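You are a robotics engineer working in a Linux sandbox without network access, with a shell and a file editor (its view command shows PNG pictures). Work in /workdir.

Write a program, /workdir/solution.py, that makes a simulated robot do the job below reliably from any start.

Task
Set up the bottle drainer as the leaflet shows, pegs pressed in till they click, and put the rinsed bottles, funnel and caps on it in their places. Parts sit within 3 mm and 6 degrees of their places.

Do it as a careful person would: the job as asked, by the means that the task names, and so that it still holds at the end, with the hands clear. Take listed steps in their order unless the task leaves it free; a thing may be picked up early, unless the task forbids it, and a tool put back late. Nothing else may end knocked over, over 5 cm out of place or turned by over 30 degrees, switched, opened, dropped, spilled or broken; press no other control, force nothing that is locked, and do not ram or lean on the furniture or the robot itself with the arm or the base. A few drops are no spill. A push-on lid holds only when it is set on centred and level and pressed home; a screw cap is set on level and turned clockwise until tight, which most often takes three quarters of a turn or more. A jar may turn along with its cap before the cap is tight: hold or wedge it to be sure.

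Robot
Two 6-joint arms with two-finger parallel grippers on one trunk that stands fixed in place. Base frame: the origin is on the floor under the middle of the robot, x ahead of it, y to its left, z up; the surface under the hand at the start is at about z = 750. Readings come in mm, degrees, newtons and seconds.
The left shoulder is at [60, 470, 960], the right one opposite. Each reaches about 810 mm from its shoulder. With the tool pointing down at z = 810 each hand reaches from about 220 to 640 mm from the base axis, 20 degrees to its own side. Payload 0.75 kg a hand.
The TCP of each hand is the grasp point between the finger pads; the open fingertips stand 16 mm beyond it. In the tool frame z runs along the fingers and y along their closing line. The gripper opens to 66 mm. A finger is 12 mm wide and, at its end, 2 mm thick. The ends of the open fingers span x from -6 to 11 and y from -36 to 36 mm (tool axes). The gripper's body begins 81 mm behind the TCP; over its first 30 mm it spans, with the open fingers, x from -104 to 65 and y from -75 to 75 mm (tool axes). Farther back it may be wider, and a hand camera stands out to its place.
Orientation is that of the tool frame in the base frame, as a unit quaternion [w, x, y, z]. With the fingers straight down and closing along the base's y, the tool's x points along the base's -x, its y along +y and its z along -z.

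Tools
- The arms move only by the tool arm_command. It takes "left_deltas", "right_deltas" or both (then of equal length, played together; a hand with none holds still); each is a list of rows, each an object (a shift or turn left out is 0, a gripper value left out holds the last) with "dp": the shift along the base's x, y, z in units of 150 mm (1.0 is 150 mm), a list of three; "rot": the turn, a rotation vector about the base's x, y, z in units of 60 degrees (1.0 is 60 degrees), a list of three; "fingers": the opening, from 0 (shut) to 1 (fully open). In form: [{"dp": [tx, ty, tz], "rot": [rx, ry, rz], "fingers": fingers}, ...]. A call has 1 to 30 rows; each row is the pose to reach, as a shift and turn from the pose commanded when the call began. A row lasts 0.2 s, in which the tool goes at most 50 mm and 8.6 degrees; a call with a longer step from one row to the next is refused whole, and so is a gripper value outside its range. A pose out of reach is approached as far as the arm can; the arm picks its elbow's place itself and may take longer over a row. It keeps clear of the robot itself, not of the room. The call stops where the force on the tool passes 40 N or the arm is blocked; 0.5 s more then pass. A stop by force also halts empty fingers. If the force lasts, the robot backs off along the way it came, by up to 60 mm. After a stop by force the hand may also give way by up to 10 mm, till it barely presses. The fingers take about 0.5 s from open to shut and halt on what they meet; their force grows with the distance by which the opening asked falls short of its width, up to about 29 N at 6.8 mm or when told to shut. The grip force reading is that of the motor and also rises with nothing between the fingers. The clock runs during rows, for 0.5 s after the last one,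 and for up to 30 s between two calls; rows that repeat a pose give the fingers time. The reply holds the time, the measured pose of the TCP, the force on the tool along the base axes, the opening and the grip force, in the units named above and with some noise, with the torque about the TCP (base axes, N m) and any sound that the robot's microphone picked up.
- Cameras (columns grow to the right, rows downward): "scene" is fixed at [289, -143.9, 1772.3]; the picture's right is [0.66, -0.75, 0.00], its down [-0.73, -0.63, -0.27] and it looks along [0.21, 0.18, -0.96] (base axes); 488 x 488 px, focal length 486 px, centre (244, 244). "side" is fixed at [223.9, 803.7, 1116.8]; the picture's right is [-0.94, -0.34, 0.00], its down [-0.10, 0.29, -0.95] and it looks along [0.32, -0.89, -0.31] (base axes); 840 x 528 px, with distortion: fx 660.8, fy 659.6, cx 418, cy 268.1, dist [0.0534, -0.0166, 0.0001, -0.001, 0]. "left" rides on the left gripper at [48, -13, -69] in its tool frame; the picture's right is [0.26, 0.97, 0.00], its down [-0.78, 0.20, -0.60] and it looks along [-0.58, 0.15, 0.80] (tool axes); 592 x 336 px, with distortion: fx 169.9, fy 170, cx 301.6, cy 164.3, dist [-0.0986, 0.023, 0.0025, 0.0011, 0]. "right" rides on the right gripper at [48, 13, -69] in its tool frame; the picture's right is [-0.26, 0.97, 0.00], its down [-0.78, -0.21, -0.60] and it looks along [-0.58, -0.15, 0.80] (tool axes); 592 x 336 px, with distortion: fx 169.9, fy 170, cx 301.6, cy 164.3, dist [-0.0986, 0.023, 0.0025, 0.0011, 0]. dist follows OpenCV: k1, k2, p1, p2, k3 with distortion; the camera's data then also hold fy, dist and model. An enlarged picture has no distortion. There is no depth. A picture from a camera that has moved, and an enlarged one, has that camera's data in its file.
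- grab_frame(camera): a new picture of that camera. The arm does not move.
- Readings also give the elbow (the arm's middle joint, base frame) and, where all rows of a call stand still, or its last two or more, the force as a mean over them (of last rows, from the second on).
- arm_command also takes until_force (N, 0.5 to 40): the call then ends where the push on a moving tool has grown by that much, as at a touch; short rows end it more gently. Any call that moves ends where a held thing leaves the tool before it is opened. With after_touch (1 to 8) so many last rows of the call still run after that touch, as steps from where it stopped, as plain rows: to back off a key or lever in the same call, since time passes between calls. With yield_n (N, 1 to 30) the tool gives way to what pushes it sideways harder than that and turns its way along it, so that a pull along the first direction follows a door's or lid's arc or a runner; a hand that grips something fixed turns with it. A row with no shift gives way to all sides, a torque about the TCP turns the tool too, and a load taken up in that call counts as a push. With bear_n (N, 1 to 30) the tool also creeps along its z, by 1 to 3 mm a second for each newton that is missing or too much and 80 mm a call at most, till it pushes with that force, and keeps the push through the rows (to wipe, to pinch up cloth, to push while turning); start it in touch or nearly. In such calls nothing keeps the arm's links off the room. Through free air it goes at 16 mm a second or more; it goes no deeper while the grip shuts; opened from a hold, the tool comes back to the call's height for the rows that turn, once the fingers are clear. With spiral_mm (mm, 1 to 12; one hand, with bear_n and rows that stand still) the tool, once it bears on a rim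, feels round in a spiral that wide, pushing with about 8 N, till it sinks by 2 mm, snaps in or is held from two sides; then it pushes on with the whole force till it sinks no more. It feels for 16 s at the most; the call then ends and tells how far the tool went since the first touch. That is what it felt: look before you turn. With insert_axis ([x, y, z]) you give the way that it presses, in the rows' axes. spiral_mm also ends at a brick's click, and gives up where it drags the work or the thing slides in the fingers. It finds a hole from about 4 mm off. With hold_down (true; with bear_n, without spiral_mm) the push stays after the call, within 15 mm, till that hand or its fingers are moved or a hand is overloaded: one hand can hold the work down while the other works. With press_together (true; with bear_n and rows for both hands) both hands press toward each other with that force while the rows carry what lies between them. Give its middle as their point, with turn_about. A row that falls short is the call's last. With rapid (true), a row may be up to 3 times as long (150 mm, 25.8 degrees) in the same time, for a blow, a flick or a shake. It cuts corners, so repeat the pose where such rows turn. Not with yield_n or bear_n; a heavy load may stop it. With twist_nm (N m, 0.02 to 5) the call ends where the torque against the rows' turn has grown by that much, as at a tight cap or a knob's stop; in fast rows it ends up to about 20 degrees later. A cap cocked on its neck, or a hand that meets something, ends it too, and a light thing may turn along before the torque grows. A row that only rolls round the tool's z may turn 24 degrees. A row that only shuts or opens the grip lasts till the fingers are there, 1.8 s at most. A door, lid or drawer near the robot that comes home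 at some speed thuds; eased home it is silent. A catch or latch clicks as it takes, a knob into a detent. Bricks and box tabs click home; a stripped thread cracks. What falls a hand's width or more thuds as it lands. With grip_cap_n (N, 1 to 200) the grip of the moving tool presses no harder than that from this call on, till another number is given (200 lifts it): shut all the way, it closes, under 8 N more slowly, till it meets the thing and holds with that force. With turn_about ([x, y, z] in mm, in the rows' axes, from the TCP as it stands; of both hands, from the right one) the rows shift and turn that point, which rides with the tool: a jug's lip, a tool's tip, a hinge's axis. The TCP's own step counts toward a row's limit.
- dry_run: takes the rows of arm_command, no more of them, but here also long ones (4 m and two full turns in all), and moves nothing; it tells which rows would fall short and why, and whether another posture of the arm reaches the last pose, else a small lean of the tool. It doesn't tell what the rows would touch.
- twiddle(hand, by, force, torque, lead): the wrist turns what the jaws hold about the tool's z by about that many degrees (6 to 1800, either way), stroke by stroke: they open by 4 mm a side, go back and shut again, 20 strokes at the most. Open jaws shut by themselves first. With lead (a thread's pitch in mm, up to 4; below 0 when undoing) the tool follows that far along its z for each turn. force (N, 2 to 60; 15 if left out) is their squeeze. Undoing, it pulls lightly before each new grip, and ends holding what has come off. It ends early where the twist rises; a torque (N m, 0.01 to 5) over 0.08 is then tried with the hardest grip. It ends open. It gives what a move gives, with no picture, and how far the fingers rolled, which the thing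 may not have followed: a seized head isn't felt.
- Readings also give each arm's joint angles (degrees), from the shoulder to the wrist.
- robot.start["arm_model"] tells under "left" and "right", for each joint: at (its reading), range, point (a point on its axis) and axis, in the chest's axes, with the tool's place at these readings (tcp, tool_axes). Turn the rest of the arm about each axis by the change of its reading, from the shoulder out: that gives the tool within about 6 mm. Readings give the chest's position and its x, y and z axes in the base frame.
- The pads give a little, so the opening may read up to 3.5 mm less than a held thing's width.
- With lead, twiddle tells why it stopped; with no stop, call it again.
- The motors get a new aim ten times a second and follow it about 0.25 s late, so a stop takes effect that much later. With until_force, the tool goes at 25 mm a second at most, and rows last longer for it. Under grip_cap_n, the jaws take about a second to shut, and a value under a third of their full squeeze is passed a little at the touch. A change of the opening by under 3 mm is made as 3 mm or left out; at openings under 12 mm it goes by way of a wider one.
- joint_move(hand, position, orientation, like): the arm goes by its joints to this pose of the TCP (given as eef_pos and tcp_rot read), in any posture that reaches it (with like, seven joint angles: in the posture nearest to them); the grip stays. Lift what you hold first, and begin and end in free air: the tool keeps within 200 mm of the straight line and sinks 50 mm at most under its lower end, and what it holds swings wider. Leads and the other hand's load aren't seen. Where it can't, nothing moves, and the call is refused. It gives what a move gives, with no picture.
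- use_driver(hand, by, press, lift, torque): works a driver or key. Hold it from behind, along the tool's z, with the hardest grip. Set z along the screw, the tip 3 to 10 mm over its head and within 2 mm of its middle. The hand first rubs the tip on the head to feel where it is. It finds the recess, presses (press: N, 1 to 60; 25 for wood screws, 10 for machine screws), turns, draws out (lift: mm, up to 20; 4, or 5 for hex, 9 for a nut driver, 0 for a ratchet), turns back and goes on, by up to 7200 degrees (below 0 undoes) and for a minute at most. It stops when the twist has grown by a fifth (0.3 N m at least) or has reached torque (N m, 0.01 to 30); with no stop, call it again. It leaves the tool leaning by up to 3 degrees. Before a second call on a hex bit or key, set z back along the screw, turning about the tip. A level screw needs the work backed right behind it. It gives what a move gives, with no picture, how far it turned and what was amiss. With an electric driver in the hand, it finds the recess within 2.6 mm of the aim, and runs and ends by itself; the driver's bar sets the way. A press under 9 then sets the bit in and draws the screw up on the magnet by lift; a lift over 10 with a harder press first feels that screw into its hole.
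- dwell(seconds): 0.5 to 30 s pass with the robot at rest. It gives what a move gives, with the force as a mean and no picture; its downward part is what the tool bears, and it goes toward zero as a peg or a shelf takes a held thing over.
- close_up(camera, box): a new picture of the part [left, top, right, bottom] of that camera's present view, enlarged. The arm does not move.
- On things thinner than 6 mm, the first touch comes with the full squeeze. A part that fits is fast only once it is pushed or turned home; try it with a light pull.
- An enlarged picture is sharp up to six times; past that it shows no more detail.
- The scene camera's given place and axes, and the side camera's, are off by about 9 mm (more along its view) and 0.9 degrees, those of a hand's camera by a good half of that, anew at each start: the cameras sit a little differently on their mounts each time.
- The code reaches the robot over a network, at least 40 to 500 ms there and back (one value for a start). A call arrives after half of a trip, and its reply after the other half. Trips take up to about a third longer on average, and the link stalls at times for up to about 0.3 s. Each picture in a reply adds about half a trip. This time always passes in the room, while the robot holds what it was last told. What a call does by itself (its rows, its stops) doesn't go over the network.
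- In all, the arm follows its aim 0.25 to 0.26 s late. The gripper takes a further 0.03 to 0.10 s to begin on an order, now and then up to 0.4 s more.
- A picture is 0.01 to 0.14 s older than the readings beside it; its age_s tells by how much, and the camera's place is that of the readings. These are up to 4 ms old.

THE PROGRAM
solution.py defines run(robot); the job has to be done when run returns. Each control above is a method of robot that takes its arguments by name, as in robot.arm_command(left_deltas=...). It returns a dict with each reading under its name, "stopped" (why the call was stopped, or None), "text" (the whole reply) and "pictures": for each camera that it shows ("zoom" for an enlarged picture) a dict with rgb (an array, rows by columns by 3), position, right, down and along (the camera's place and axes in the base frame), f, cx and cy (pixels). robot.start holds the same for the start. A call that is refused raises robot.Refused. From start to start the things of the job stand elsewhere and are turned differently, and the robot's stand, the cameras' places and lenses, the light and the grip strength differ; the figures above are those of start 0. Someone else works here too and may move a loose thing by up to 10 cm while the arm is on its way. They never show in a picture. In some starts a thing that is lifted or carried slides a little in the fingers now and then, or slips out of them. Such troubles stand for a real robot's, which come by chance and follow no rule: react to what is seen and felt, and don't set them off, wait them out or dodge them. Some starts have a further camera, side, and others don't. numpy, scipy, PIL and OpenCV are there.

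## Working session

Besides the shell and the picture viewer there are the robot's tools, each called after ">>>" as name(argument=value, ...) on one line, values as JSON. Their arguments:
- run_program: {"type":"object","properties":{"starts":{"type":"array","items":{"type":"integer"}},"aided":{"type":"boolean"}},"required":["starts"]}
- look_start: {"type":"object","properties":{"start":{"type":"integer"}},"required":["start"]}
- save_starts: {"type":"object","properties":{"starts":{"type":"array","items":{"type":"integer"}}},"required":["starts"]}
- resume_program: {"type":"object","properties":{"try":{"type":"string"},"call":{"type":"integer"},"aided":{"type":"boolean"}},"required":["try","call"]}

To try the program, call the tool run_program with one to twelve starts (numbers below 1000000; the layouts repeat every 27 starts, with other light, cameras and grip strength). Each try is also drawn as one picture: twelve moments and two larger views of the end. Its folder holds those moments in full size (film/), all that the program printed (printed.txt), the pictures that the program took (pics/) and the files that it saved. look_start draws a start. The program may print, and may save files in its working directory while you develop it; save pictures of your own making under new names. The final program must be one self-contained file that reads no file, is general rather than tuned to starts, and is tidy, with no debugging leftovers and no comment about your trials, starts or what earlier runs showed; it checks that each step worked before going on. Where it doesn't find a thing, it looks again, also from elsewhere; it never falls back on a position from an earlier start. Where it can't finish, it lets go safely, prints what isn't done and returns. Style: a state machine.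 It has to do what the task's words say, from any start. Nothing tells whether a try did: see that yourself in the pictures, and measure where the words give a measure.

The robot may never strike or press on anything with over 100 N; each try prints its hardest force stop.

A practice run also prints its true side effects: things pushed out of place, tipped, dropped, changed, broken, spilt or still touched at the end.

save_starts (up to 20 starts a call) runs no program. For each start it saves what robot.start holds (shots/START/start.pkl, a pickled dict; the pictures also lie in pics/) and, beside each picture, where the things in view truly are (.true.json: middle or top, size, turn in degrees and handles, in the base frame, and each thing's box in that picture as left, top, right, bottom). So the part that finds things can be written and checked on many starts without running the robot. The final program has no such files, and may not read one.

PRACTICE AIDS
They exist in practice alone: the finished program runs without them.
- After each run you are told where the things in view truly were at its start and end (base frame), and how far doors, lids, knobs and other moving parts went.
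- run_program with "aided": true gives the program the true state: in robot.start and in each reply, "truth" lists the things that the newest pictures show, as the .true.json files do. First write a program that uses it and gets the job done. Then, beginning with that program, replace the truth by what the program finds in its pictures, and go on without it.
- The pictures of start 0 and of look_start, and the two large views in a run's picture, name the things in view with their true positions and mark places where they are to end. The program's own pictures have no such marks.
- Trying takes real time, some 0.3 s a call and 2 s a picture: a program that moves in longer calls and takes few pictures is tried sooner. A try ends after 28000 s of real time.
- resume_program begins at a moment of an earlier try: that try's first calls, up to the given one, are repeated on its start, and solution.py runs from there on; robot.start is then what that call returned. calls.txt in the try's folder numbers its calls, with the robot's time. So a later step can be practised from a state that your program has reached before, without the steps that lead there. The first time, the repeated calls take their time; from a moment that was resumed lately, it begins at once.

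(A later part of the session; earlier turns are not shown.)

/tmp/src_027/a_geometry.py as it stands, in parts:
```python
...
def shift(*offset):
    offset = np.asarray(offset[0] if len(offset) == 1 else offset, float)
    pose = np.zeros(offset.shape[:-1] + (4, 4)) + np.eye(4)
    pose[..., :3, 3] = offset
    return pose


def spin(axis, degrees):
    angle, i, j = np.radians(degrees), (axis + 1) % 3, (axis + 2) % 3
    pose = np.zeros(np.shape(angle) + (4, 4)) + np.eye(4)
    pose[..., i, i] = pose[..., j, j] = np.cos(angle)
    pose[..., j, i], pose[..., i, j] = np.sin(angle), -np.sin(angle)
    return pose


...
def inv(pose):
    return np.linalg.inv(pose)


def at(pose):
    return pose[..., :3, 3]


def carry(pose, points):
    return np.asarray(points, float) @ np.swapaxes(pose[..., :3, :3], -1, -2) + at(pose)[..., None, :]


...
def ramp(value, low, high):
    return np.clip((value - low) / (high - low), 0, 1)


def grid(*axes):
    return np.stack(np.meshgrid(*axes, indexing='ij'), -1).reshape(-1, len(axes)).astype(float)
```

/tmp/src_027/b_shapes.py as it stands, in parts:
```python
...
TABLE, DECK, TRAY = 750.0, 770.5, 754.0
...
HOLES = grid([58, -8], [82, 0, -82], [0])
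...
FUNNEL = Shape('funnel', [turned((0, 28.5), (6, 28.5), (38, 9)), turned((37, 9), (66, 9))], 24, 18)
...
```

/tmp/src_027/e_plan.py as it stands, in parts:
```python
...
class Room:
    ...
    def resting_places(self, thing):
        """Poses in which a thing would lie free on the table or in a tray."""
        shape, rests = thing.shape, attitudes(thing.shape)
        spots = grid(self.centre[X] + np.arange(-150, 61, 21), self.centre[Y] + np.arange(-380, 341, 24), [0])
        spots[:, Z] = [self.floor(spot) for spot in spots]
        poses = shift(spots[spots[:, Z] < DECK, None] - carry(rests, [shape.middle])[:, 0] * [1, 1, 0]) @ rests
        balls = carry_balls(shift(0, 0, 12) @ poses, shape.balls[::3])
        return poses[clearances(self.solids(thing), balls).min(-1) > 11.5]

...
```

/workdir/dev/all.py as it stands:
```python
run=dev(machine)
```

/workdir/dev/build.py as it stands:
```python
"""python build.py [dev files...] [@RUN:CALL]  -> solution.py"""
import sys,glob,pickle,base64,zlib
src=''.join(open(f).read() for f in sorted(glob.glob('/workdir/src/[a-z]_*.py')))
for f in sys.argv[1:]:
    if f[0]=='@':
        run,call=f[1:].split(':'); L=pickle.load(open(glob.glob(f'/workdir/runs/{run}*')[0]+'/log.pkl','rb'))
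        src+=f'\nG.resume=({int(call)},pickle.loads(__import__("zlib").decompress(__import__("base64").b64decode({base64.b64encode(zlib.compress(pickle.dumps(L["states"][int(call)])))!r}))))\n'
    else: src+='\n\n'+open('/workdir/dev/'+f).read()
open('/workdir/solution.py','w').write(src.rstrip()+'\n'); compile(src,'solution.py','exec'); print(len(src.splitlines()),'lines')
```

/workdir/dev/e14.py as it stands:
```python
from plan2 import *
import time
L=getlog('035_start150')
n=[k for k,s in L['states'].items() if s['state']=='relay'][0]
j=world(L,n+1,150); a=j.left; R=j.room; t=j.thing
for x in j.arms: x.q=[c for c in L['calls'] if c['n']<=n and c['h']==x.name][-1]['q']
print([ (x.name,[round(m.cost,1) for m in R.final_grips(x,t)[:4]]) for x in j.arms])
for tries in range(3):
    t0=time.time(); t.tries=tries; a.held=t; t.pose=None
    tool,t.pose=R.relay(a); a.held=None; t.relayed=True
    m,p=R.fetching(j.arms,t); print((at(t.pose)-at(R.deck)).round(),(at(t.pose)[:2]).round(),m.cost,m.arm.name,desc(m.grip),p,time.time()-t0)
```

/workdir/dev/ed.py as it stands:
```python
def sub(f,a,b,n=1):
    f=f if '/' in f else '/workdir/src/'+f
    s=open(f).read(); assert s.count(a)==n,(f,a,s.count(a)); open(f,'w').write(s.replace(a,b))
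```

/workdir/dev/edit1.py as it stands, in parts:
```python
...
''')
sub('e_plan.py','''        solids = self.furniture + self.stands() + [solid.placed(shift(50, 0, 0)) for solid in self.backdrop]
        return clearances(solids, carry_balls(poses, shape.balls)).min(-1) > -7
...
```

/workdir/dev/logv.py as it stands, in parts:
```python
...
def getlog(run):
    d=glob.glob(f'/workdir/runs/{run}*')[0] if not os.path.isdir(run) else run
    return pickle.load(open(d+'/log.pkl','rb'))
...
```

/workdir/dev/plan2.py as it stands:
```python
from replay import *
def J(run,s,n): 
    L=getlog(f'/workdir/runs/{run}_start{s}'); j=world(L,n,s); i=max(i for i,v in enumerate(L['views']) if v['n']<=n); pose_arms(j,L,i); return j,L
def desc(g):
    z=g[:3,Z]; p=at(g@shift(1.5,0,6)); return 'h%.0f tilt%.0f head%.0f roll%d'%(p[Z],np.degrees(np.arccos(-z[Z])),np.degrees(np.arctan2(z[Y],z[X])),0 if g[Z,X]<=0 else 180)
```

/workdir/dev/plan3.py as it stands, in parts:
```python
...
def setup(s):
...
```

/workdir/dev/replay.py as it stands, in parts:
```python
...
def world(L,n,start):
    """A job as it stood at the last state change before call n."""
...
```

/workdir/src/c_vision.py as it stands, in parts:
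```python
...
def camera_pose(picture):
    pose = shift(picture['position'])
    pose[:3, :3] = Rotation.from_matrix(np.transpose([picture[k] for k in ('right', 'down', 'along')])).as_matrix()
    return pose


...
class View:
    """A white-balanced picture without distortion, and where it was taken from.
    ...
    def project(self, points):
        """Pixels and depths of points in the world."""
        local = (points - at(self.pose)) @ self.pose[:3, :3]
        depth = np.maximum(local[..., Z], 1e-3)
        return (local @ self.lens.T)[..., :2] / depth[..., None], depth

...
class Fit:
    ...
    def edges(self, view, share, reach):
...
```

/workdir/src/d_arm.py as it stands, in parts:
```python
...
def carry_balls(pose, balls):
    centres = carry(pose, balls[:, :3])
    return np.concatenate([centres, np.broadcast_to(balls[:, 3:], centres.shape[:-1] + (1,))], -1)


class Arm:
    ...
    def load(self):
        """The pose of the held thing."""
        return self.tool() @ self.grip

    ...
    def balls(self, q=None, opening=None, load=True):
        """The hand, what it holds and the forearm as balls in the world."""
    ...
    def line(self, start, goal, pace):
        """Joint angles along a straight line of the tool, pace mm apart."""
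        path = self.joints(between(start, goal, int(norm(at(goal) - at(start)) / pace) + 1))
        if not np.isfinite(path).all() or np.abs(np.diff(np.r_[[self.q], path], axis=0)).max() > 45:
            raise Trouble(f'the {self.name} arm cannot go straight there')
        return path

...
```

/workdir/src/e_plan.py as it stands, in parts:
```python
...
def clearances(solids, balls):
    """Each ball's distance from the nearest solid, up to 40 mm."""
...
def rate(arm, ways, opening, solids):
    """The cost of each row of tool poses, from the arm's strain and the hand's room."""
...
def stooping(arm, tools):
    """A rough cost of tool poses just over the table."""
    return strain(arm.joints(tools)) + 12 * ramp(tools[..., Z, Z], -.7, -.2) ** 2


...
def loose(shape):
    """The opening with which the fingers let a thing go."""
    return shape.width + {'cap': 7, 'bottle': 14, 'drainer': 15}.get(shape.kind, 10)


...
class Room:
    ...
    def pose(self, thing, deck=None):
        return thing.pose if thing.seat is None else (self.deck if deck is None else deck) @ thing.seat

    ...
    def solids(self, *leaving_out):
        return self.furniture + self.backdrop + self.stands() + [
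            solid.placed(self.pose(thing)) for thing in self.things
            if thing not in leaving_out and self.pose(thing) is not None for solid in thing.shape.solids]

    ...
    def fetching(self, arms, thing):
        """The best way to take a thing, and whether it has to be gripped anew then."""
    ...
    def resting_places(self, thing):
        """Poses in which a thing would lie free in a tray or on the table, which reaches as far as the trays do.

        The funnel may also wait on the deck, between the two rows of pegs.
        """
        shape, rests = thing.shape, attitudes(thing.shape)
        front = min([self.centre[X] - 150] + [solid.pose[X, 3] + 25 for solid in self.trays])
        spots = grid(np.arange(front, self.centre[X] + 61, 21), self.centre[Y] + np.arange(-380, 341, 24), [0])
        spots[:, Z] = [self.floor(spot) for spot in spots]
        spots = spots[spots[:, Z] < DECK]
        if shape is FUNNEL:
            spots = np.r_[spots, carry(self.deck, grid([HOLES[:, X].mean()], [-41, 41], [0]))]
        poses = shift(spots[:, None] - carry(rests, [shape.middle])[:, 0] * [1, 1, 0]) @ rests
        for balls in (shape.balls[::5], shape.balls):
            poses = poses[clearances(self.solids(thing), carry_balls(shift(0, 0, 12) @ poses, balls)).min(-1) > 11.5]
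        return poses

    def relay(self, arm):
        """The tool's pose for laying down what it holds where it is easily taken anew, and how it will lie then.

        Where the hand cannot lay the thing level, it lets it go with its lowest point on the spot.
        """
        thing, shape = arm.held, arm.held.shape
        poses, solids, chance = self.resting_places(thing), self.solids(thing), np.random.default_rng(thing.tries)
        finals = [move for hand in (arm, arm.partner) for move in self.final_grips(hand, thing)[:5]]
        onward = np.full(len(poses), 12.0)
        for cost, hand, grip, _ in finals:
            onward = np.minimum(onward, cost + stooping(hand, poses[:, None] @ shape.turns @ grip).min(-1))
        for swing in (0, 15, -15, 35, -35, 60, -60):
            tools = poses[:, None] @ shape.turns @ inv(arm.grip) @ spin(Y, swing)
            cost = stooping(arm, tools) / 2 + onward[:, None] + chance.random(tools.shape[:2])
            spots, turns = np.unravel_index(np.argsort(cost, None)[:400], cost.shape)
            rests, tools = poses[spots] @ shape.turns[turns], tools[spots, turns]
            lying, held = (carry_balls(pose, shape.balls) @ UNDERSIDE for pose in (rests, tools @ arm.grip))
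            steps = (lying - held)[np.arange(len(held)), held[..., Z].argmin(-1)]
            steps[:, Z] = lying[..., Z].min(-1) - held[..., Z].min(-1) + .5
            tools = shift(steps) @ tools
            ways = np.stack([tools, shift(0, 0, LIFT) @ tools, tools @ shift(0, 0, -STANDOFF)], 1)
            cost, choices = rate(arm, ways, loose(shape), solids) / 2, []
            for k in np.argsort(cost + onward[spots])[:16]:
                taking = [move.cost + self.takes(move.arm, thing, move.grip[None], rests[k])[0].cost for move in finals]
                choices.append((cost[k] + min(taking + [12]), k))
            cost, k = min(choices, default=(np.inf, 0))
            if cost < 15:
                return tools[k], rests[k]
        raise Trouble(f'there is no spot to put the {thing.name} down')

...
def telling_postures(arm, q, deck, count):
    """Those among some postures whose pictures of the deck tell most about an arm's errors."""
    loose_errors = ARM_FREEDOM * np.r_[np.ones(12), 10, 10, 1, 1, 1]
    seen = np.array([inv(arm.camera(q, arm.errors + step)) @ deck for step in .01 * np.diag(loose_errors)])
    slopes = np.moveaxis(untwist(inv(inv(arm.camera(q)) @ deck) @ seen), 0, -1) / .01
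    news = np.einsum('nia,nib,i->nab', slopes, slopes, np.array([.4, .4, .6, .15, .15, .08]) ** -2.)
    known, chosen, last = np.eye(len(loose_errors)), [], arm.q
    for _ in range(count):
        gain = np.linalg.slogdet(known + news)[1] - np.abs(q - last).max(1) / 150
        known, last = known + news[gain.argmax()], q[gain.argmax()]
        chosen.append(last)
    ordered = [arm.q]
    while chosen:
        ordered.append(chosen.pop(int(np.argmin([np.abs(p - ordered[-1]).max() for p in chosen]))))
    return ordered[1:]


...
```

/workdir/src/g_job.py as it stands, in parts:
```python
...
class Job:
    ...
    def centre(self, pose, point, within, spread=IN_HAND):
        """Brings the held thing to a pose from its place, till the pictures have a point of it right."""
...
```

```bash
cd /workdir/dev; export OMP_NUM_THREADS=1 OPENBLAS_NUM_THREADS=1; cat > x.py <<'EOF'
from ed import sub
sub('e_plan.py','''        The funnel may also wait on the deck, between the two rows of pegs.
''','''        The funnel, which cannot roll, may stand nearer to the table's edge, and on the deck between the short pegs.
''')
sub('e_plan.py','''        front = min([self.centre[X] - 150] + [solid.pose[X, 3] + 25 for solid in self.trays])
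''','''        front = min([self.centre[X] - 150] + [solid.pose[X, 3] + 25 for solid in self.trays]) - 12 * (shape is FUNNEL)
''')
sub('e_plan.py','''grid([HOLES[:, X].mean()], [-41, 41], [0]))]''','''grid([-18], [-41, 41], [0]))]''')
sub('e_plan.py','''carry_balls(shift(0, 0, 12) @ poses, balls)).min(-1) > 11.5]''','''carry_balls(shift(0, 0, 8) @ poses, balls)).min(-1) > 7.5]''')
sub('e_plan.py','''        onward = np.full(len(poses), 12.0)
''','''        hemmed_in = 6 * ramp(clearances(solids, carry_balls(shift(0, 0, 60) @ poses, shape.balls)).min(-1), 25, 5) ** 2
        onward = np.full(len(poses), 12.0)
''')
sub('e_plan.py','''            cost = stooping(arm, tools) / 2 + onward[:, None] + chance.random(tools.shape[:2])''','''            cost = stooping(arm, tools) / 2 + (onward + hemmed_in)[:, None] + chance.random(tools.shape[:2])''')
sub('e_plan.py','''            cost, choices = rate(arm, ways, loose(shape), solids) / 2, []''','''            cost, choices = rate(arm, ways, loose(shape), solids) / 2 + hemmed_in[spots], []''')
EOF
python x.py; python build.py; python e14.py; cat > e18.py <<'EOF'
from plan2 import *
import time
for run,s in (('028',123),('034',154),('028',127)):
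  L=getlog(f'{run}_start{s}')
  n=[k for k,st in L['states'].items() if st['state']=='relay'][0]
  j=world(L,n+1,s); a=j.left; R=j.room; t=j.thing; D=R.deck.copy(); G=a.grip.copy()
  for x in j.arms: x.q=[c for c in L['calls'] if c['n']<=n and c['h']==x.name][-1]['q']
  for dx,turn in ((0,0),(-6,0),(-10,8),(-30,-8)):
    R.deck=shift(dx,0,0)@D@spin(Z,turn); t0=time.time(); t.tries=0; a.held=t; t.pose=None; t.relayed=False
    tool,t.pose=R.relay(a); a.held=None; t.relayed=True
    m,p=R.fetching(j.arms,t); print(s,dx,turn,at(inv(R.deck)@t.pose).round(),(at(t.pose)[:2]).round(),'%.1f'%m.cost,m.arm.name,desc(m.grip),p,'%.0fs'%(time.time()-t0))
EOF
python e18.py
```

```text
2103 lines
[('right', [np.float64(0.8), np.float64(1.6), np.float64(1.6), np.float64(1.7)]), ('left', [np.float64(15.0), np.float64(16.2), np.float64(17.3), np.float64(17.5)])]
[ 48. 198. -16.] [550.  94.] 9.290095297480972 left h60 tilt50 head-15 roll0 True 3.987070083618164
[ 48. 198. -16.] [550.  94.] 9.290095297480972 left h60 tilt50 head-15 roll0 True 4.007983446121216
[ 48. 198. -16.] [550.  94.] 9.30367693967576 left h49 tilt30 head15 roll0 True 4.06842565536499
123 0 0 [-150.   97.  -20.] [404.  -2.] 1.8 right h60 tilt50 head120 roll0 False 3s
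123 -6 0 [-144.   98.  -20.] [404.  -2.] 1.7 right h60 tilt50 head120 roll0 False 3s
123 -10 8 [-135.   21.  -20.] [404. -98.] 1.3 right h60 tilt40 head75 roll0 False 3s
123 -30 -8 [ -4. 201. -16.] [551.  94.] 9.8 left h60 tilt50 head-15 roll0 True 3s
154 0 0 [-183.   35.  -20.] [380.  -6.] 4.2 right h60 tilt50 head-105 roll0 False 3s
154 -6 0 [-177.   35.  -20.] [380.  -6.] 4.1 right h60 tilt50 head-105 roll0 False 4s
154 -10 8 [-162.   83.  -20.] [380.  18.] 3.7 right h60 tilt60 head135 roll0 False 4s
154 -30 -8 [-156.   14.  -20.] [380.  -6.] 3.8 right h60 tilt50 head-105 roll0 False 4s
127 0 0 [-182.   36.  -20.] [380.  -5.] 4.3 right h60 tilt50 head-105 roll0 False 3s
127 -6 0 [-176.   36.  -20.] [380.  -5.] 4.2 right h60 tilt50 head-105 roll0 False 4s
127 -10 8 [-161.   83.  -20.] [380.  19.] 3.5 right h60 tilt60 head135 roll0 False 4s
127 -30 -8 [-155.   14.  -20.] [380.  -5.] 4.0 right h60 tilt50 head-105 roll0 False 4s
```

```bash
cd /workdir/dev; export OMP_NUM_THREADS=1 OPENBLAS_NUM_THREADS=1; cat > x.py <<'EOF'
from ed import sub
sub('e_plan.py','''            for k in np.argsort(cost + onward[spots])[:16]:
''','''            order = np.argsort(cost + onward[spots])
            for k in order[np.sort(np.unique(spots[order], return_index=True)[1])[:16]]:
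''')
sub('e_plan.py','''np.argsort(cost, None)[:400]''','''np.argsort(cost, None)[:600]''')
EOF
python x.py; python build.py; python e14.py & python e18.py; wait
```

```text
2104 lines
[('right', [np.float64(0.8), np.float64(1.6), np.float64(1.6), np.float64(1.7)]), ('left', [np.float64(15.0), np.float64(16.2), np.float64(17.3), np.float64(17.5)])]
[ 48. 198. -16.] [550.  94.] 9.290095297480972 left h60 tilt50 head-15 roll0 True 3.591169595718384
[ 48. 198. -16.] [550.  94.] 9.290095297480972 left h60 tilt50 head-15 roll0 True 3.713118076324463
[ 48. 198. -16.] [550.  94.] 9.30367693967576 left h49 tilt30 head15 roll0 True 3.5499520301818848
123 0 0 [-150.   97.  -20.] [404.  -2.] 1.8 right h60 tilt50 head120 roll0 False 2s
123 -6 0 [-144.   98.  -20.] [404.  -2.] 1.7 right h60 tilt50 head120 roll0 False 3s
123 -10 8 [-135.   21.  -20.] [404. -98.] 1.3 right h60 tilt40 head75 roll0 False 2s
123 -30 -8 [ -4. 201. -16.] [551.  94.] 9.8 left h60 tilt50 head-15 roll0 True 3s
154 0 0 [-183.   35.  -20.] [380.  -6.] 4.2 right h60 tilt50 head-105 roll0 False 3s
154 -6 0 [-177.   35.  -20.] [380.  -6.] 4.1 right h60 tilt50 head-105 roll0 False 4s
154 -10 8 [-162.   83.  -20.] [380.  18.] 3.7 right h60 tilt60 head135 roll0 False 4s
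154 -30 -8 [-156.   14.  -20.] [380.  -6.] 3.8 right h60 tilt50 head-105 roll0 False 4s
127 0 0 [-182.   36.  -20.] [380.  -5.] 4.3 right h60 tilt50 head-105 roll0 False 3s
127 -6 0 [-176.   36.  -20.] [380.  -5.] 4.2 right h60 tilt50 head-105 roll0 False 4s
127 -10 8 [-161.   83.  -20.] [380.  19.] 3.5 right h60 tilt60 head135 roll0 False 4s
127 -30 -8 [-155.   14.  -20.] [380.  -5.] 4.0 right h60 tilt50 head-105 roll0 False 4s
```

```bash
cd /workdir/dev; export OMP_NUM_THREADS=1 OPENBLAS_NUM_THREADS=1; cat > e17.py <<'EOF'
from plan2 import *
L=getlog('035_start150')
n=[k for k,s in L['states'].items() if s['state']=='relay'][0]
j=world(L,n+1,150); a=j.left; R=j.room; t=j.thing; a.held=t; t.pose=None
P=R.resting_places(t); print(len(P),[at(p).round() for p in P if p[Z,3]>765])
for x in (-14,-16,-18,-20,-22,-24):
    rest=R.deck@shift(x,41,0); g=clearances(R.solids(t),carry_balls(shift(0,0,8)@rest,FUNNEL.balls)); print(x,g.min().round(1),FUNNEL.balls[g.argmin()].round(1))
EOF
python e17.py
```

```text
26 []
-14 6.5 [ 4.3 24.1  4.   4. ]
-16 6.8 [ 4.3 24.1  4.   4. ]
-18 7.1 [-24.5   0.    4.    4. ]
-20 5.3 [-24.5   0.    4.    4. ]
-22 3.6 [-24.5   0.    4.    4. ]
-24 2.1 [-24.5   0.    4.    4. ]
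```

```bash
cd /workdir/dev; export OMP_NUM_THREADS=1 OPENBLAS_NUM_THREADS=1; cat > x.py <<'EOF'
from ed import sub
sub('e_plan.py','''        The funnel, which cannot roll, may stand nearer to the table's edge, and on the deck between the short pegs.
''','''        The funnel, which cannot roll, may stand nearer to the table's edge.
''')
sub('e_plan.py','''        spots = spots[spots[:, Z] < DECK]
        if shape is FUNNEL:
            spots = np.r_[spots, carry(self.deck, grid([-18], [-41, 41], [0]))]
        poses = shift(spots[:, None] - carry(rests, [shape.middle])[:, 0] * [1, 1, 0]) @ rests
''','''        poses = shift(spots[spots[:, Z] < DECK, None] - carry(rests, [shape.middle])[:, 0] * [1, 1, 0]) @ rests
''')
sub('e_plan.py','''        hemmed_in = 6 * ramp(clearances(solids, carry_balls(shift(0, 0, 60) @ poses, shape.balls)).min(-1), 25, 5) ** 2
''','')
sub('e_plan.py','''(onward + hemmed_in)[:, None]''','''onward[:, None]''')
sub('e_plan.py',''' / 2 + hemmed_in[spots], []''',''' / 2, []''')
EOF
python x.py; python build.py; sed -n '/def resting_places/,/def meeting/p' ../src/e_plan.py; timeout 560 python plan4.py | cut -c1-230
```

```text
2100 lines
    def resting_places(self, thing):
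        """Poses in which a thing would lie free in a tray or on the table, which reaches as far as the trays do.

        The funnel, which cannot roll, may stand nearer to the table's edge.
        """
        shape, rests = thing.shape, attitudes(thing.shape)
        front = min([self.centre[X] - 150] + [solid.pose[X, 3] + 25 for solid in self.trays]) - 12 * (shape is FUNNEL)
        spots = grid(np.arange(front, self.centre[X] + 61, 21), self.centre[Y] + np.arange(-380, 341, 24), [0])
        spots[:, Z] = [self.floor(spot) for spot in spots]
        poses = shift(spots[spots[:, Z] < DECK, None] - carry(rests, [shape.middle])[:, 0] * [1, 1, 0]) @ rests
        for balls in (shape.balls[::5], shape.balls):
            poses = poses[clearances(self.solids(thing), carry_balls(shift(0, 0, 8) @ poses, balls)).min(-1) > 7.5]
        return poses

    def relay(self, arm):
        """The tool's pose for laying down what it holds where it is easily taken anew, and how it will lie then.

        Where the hand cannot lay the thing level, it lets it go with its lowest point on the spot.
        """
        thing, shape = arm.held, arm.held.shape
        poses, solids, chance = self.resting_places(thing), self.solids(thing), np.random.default_rng(thing.tries)
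        finals = [move for hand in (arm, arm.partner) for move in self.final_grips(hand, thing)[:5]]
        onward = np.full(len(poses), 12.0)
        for cost, hand, grip, _ in finals:
            onward = np.minimum(onward, cost + stooping(hand, poses[:, None] @ shape.turns @ grip).min(-1))
        for swing in (0, 15, -15, 35, -35, 60, -60):
            tools = poses[:, None] @ shape.turns @ inv(arm.grip) @ spin(Y, swing)
            cost = stooping(arm, tools) / 2 + onward[:, None] + chance.random(tools.shape[:2])
            spots, turns = np.unravel_index(np.argsort(cost, None)[:600], cost.shape)
            rests, tools = poses[spots] @ shape.turns[turns], tools[spots, turns]
            lying, held = (carry_balls(pose, shape.balls) @ UNDERSIDE for pose in (rests, tools @ arm.grip))
            steps = (lying - held)[np.arange(len(held)), held[..., Z].argmin(-1)]
            steps[:, Z] = lying[..., Z].min(-1) - held[..., Z].min(-1) + .5
            tools = shift(steps) @ tools
            ways = np.stack([tools, shift(0, 0, LIFT) @ tools, tools @ shift(0, 0, -STANDOFF)], 1)
            cost, choices = rate(arm, ways, loose(shape), solids) / 2, []
            order = np.argsort(cost + onward[spots])
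            for k in order[np.sort(np.unique(spots[order], return_index=True)[1])[:16]]:
                taking = [move.cost + self.takes(move.arm, thing, move.grip[None], rests[k])[0].cost for move in finals]
                choices.append((cost[k] + min(taking + [12]), k))
            cost, k = min(choices, default=(np.inf, 0))
            if cost < 15:
                return tools[k], rests[k]
        raise Trouble(f'there is no spot to put the {thing.name} down')

    def meeting(self, thing, first, seconds):
 0 (521,   7) 3r+ 1r  0r  1r  1r  0r  0r  4l  5l+ 2l  3l  3l  4l+ 3r  2r  1r  1r  0r  [ 397    0 1010] [ 457    0 1010] [ 457    0 1010]
 1 (413,   5) 0r  0r  0r  1r  0r  0r  0r  1l  4l+ 2l  4l  5l  4l+ 1r  1r  1r  1r  0r  [ 253    0 1010] [ 253   90 1010]
 2 (395,  50) 1l  0r  0r  0r  0r  0r  0r  1l  4l  5l  4l+ 7lT 4l+ 1l  1r  1r  1r  0r  [ 295   90 1010] | orange [ 60. 244.  -1.] up0.00 1.6l 5s [ 235   90 1010]
 3 (447, -89) 0r  0r  0r  1r  0r  0r  0r  3lT 4l+ 2l  4l+ 3l  4l+ 0r  1r  1r  1r  0r  | funnel [-141.  100.   12.] up1.00 0.7r 4s [ 407    0 1010] [ 287   90 1010] [ 287   90 1010]
 4 (470, -36) 0r  0r  0r  1r  0r  0r  0r  4l  4l+ 2l  4l  3l  4l+ 1r  1r  1r  1r  0r  [ 310    0 1010] [ 310   90 1010]
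 5 (399,  46) 1l  0r  0r  0r  0r  0r  0r  1l  4l  3l  4l+ 6l  4l+ 3r  1r  1r  1r  0r  [ 239   90 1010] [ 239   90 1010]
 6 (508,-140) 0r  0r  0r  1r  0r  0r  0r  3lT 6l+ 3l+ 4l+ 4l+ 4l+ 1r  1r  1r  1r  0r  | funnel [-141.  124.   12.] up1.00 0.7r 2s [ 348   90 1010] [ 468    0 1010] [ 468    0 1010] [ 468    0 1010] [ 468    0 1010]
 7 (417,  41) 1l  0r  0r  0r  0r  0r  0r  1l  4l+ 3l  4l+ 7l  4l+ 1l  1r  1r  1r  0r  [ 257   90 1010] [ 257   90 1010] [ 257   90 1010]
 8 (398,   7) 0r  0r  0r  1r  0r  0r  0r  1l  5l+ 3l  4l  5l+ 4l+ 1r  1r  1r  1r  0r  [ 358    0 1010] [ 238   90 1010] [ 238   90 1010]
 9 (424, -36) 0r  0r  0r  1r  0r  0r  0r  3l  4l+ 2l  4l  4l+ 4l+ 4r  1r  1r  1r  1r  [ 264    0 1010] [ 264   90 1010] [ 264   90 1010]
10 (457,-155) 0r  0r  0r  1r  0r  0r  0r  1r  4l+ 3l+ 4l+ 4l+ 4l+ 2r  1r  1r  1r  1r  [ 297    0 1010] [ 297    0 1010] [ 297   90 1010] [ 297   90 1010] [ 297   90 1010]
11 (497, -40) 1r  0r  0r  1r  0r  0r  0r  4lT 5l+ 2l  4l+ 3l  4l+ 1r  1r  1r  1r  0r  | funnel [-141.   52.   12.] up1.00 1.9r 4s [ 457    0 1010] [ 457    0 1010] [ 457    0 1010]
12 (425, -47) 0r  0r  0r  1r  0r  0r  0r  3lT 4l+ 2l  3l  4l  4l+ 1r  1r  1r  1r  1r  | funnel [-129.  100.   12.] up1.00 0.7r 4s [ 265    0 1010] [ 265   90 1010]
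13 (427,  -9) 0r  0r  0r  1r  0r  0r  0r  2l  4l+ 3l  4l  5l+ 4l+ 1r  1r  1r  1r  0r  [ 267    0 1010] [ 267   90 1010] [ 267   90 1010]
14 (461, -96) 0r  0r  0r  1r  0r  0r  0r  3lT 4l+ 3l+ 4l+ 4l+ 4l+ 0r  1r  1r  1r  0r  | funnel [-168.  124.   12.] up1.00 0.7r 4s [ 301    0 1010] [ 301    0 1010] [ 301   90 1010] [ 301   90 1010] [ 301   90 1010]
15 (555,-104) 1r  0r  0r  0r  0r  0r  0r  4lT 6l+ 5l+ 4l+ 4l+ 4l+ 1r  1r  1r  1r  0r  | funnel [-147.   75.   12.] up1.00 1.9r 2s [ 431    0 1010] [ 431    0 1010] [ 491    0 1010] [ 431    0 1010] [ 431    0 1010]
16 (477,  53) 3r+ 1r  0r  2r  2r  0r  0r  1l  4l+ 2l  2l  4l  4l+ 4r  2r  1r  1r  0r  [ 353    0 1010] [ 413    0 1010] [ 353    0 1010]
17 (501, -48) 1r  0r  0r  1r  0r  0r  0r  4lT 4l+ 2l  4l+ 3l  4l+ 1r  1r  1r  1r  0r  | funnel [-143.   52.   12.] up1.00 2.0r 4s [ 341    0 1010] [ 461    0 1010] [ 461    0 1010]
18 (395,-150) 0r  0r  0r  1r  0r  0r  0r  1r  4l+ 3l+ 4l+ 4l+ 4l+ 0r  1r  1r  1r  1r  [ 235    0 1010] [ 355    0 1010] [ 235   90 1010] [ 235   90 1010] [ 295   90 1010]
19 (563, -37) 3r+ 1r  0r  1r  1r  0r  0r  7lT 5l+ 3l  4l+ 3l  4l+ 2r  1r  1r  1r  0r  [ 439    0 1010] | funnel [-171.   29.   12.] up1.00 4.3r 3s [ 439    0 1010] [ 439    0 1010] [ 439    0 1010]
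20 (519,-100) 0r  0r  0r  1r  0r  0r  0r  3lT 4l+ 3l+ 4l+ 4l+ 4l+ 0r  1r  1r  1r  0r  | funnel [-158.  100.   12.] up1.00 0.9r 2s [ 359    0 1010] [ 479    0 1010] [ 419    0 1010] [ 479    0 1010] [ 419    0 1010]
21 (468,   5) 1r  0r  0r  1r  0r  0r  0r  3l  4l+ 3l  3l  3l  4l+ 1l  1r  1r  1r  0r  [ 308    0 1010] [ 308   90 1010]
22 (521, -49) 1r  0r  0r  1r  0r  0r  0r  5lT 5l+ 3l  4l+ 3l  4l+ 1r  1r  1r  1r  0r  | funnel [-147.   53.   12.] up1.00 2.3r 3s [ 397    0 1010] [ 457    0 1010] [ 457    0 1010]
23 (401,-101) 0r  0r  0r  1r  0r  0r  0r  2r  4l+ 2l  4l+ 4l  4l+ 0r  1r  1r  1r  1r  [ 361    0 1010] [ 241   90 1010] [ 241   90 1010]
24 (439,-110) 0r  0r  0r  1r  0r  0r  0r  3lT 4l+ 3l  4l+ 3l  4l+ 0r  2r  1r  1r  1r  | funnel [-141.  148.   12.] up1.00 0.7r 4s [ 399    0 1010] [ 279   90 1010] [ 279   90 1010]
25 (454, -85) 0r  0r  0r  1r  0r  0r  0r  3lT 4l+ 2l  4l+ 3l  4l+ 0r  1r  1r  1r  0r  | funnel [-154.   76.   12.] up1.00 0.7r 4s [ 414    0 1010] [ 294   90 1010] [ 294   90 1010]
26 (486,-107) 0r  0r  0r  1r  0r  0r  0r  3lT 4l+ 4l+ 4l+ 4l+ 4l+ 3r  1r  1r  1r  0r  | funnel [-141.   76.   12.] up1.00 0.7r 3s [ 446    0 1010] [ 446    0 1010] [ 446    0 1010] [ 446    0 1010] [ 446    0 1010]
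```

```bash
cd /workdir/dev; export OMP_NUM_THREADS=1 OPENBLAS_NUM_THREADS=1; cat > e19.py <<'EOF'
from plan3 import *
tiles=[]
for s in range(27):
    j=setup(s); R=j.room; st=load(s); p=st['pictures']['scene']; v=View(p,camera_pose(p),1)
    cx,cy=R.centre; front=min([cx-150]+[q.pose[X,3]+25 for q in R.trays])-12
    # correct the camera by the drainer seen
    j.eyes.robot=None
    xs,ys=np.meshgrid(np.arange(-280,-20,1.5),np.arange(260,-260,-1.5),indexing='ij')
    P=np.c_[xs.ravel()+cx,ys.ravel()+cy,np.full(xs.size,TABLE)]
    u=v.project(P)[0].astype(np.float32)
    im=cv2.remap(p['rgb'],u[:,0].reshape(xs.shape),u[:,1].reshape(xs.shape),cv2.INTER_LINEAR)[::-1].copy()
    row=lambda x:int(len(im)-1-(x-cx+280)/1.5)
    cv2.line(im,(0,row(front)),(im.shape[1],row(front)),(255,0,0),1); cv2.line(im,(0,row(cx-98)),(12,row(cx-98)),(0,255,0),2)
    cv2.putText(im,str(s),(4,im.shape[0]-6),0,.6,(255,255,255),2); tiles.append(im)
tiles.append(tiles[0]*0)
cv2.imwrite('/workdir/v/edges.png',np.vstack([np.hstack(tiles[k:k+4]) for k in range(0,28,4)])[...,::-1])
EOF
python e19.py
```

```text
(no output)
```

View /workdir/v/edges.png

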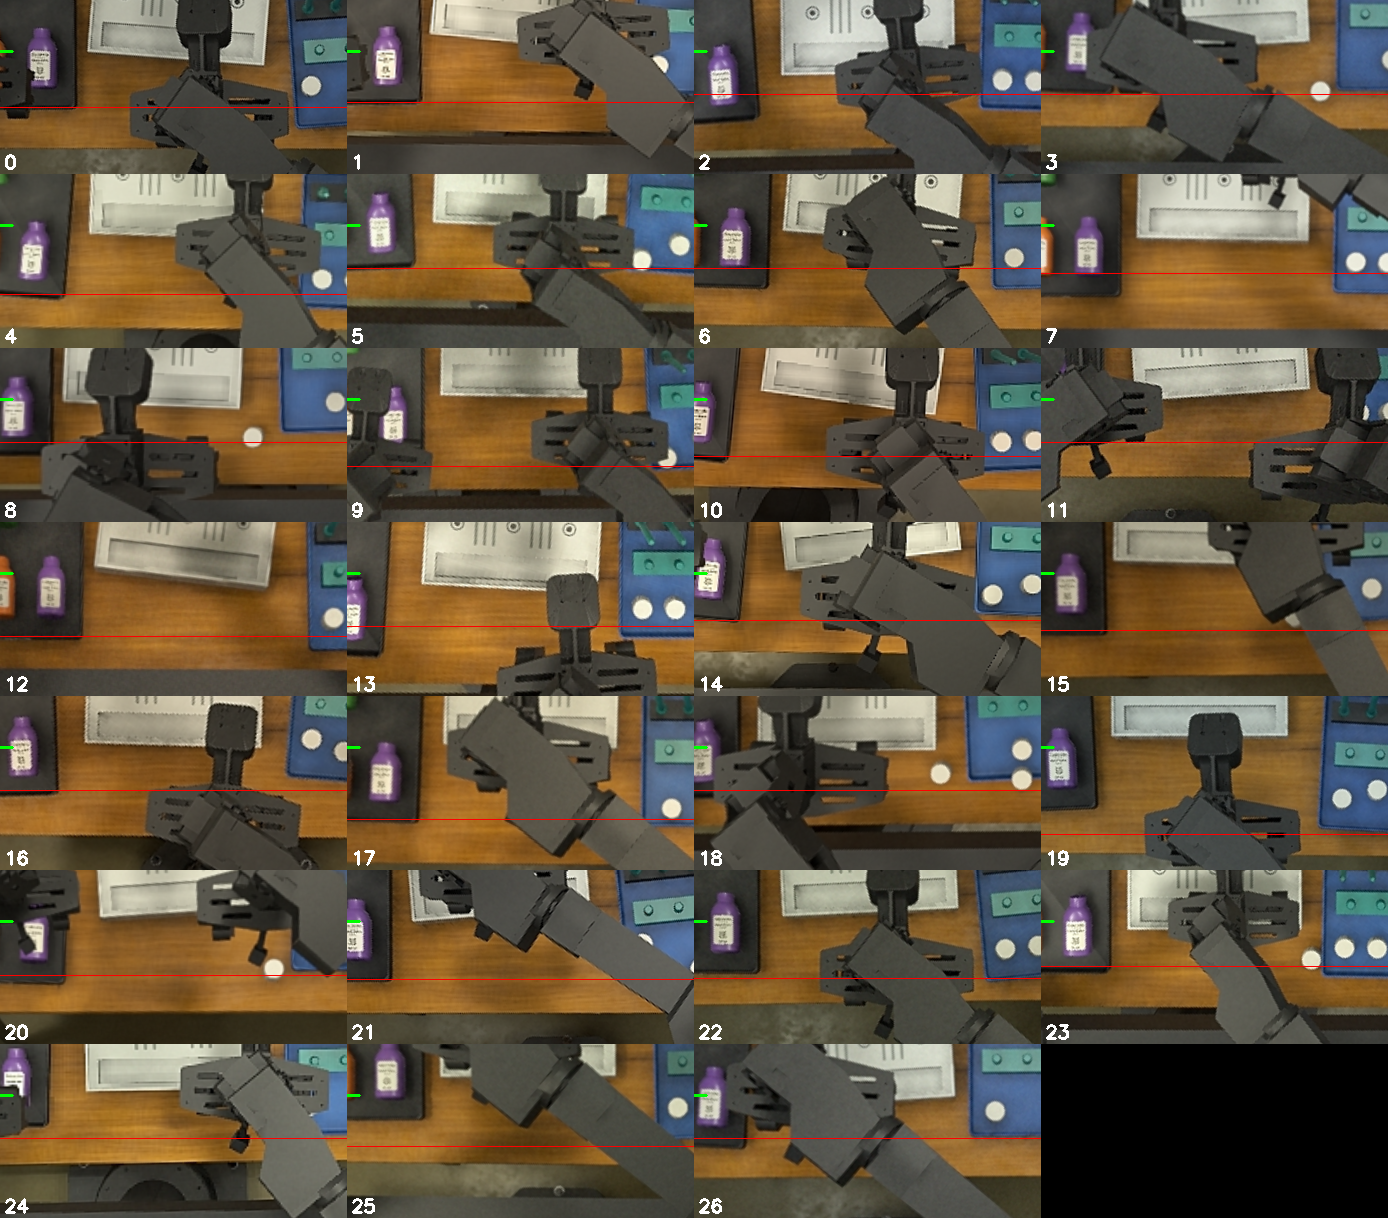

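```bash
cd /workdir/dev; export OMP_NUM_THREADS=1 OPENBLAS_NUM_THREADS=1; (timeout 400 python sim.py 15 > /tmp/s15.txt 2>&1) & (timeout 400 python sim.py 19 > /tmp/s19.txt 2>&1); wait; grep -E "funnel|COLL|end|:" /tmp/s15.txt /tmp/s19.txt | cut -c1-200; python build.py hooks.py all.py
```

```text
/tmp/s15.txt:SIM COLLISION right 42 -4.7 614.3 [ 497.89 -104.34  782.6 ]
/tmp/s15.txt:SIM COLLISION right 42 -4.8 614.3 [ 497.89 -104.34  782.59]
/tmp/s15.txt:SIM COLLISION right 46 -2.9 599.1 [ 454.5  -102.69  784.4 ]
/tmp/s15.txt:SIM COLLISION right 46 -2.9 599.1 [ 454.5  -102.69  784.4 ]
/tmp/s15.txt:SIM grasp funnel [-0.52  0.67 59.46]
/tmp/s15.txt:SIM dropped funnel [407.01 -27.45 782.16]
/tmp/s15.txt:SIM grasp funnel [-0.41  0.07 59.18]
/tmp/s15.txt:SIM set funnel [-0.13 -0.09 13.81] yaw 15.2 tilt 0.1
/tmp/s15.txt:SIM end: time 1041 calls 654 cpu 99; unplaced []
/tmp/s19.txt:SIM COLLISION right 42 -4.7 610.5 [505.87 -46.4  782.34]
/tmp/s19.txt:SIM COLLISION right 42 -4.7 610.5 [505.87 -46.39 782.34]
/tmp/s19.txt:SIM COLLISION right 46 -2.2 596.3 [462.81 -46.35 784.77]
/tmp/s19.txt:SIM COLLISION right 46 -2.2 596.3 [462.81 -46.35 784.77]
/tmp/s19.txt:SIM grasp funnel [-0.53 -0.1  59.23]
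/tmp/s19.txt:SIM dropped funnel [378.25  -7.07 782.06]
/tmp/s19.txt:SIM grasp funnel [ 0.11 -0.17 59.09]
/tmp/s19.txt:SIM set funnel [-0.12  0.24 38.  ] yaw -89.9 tilt 0.0
/tmp/s19.txt:set_down: the cap 4 is not to be made out in the fingers
/tmp/s19.txt:SIM end: time 940 calls 602 cpu 93; unplaced []
2234 lines
```

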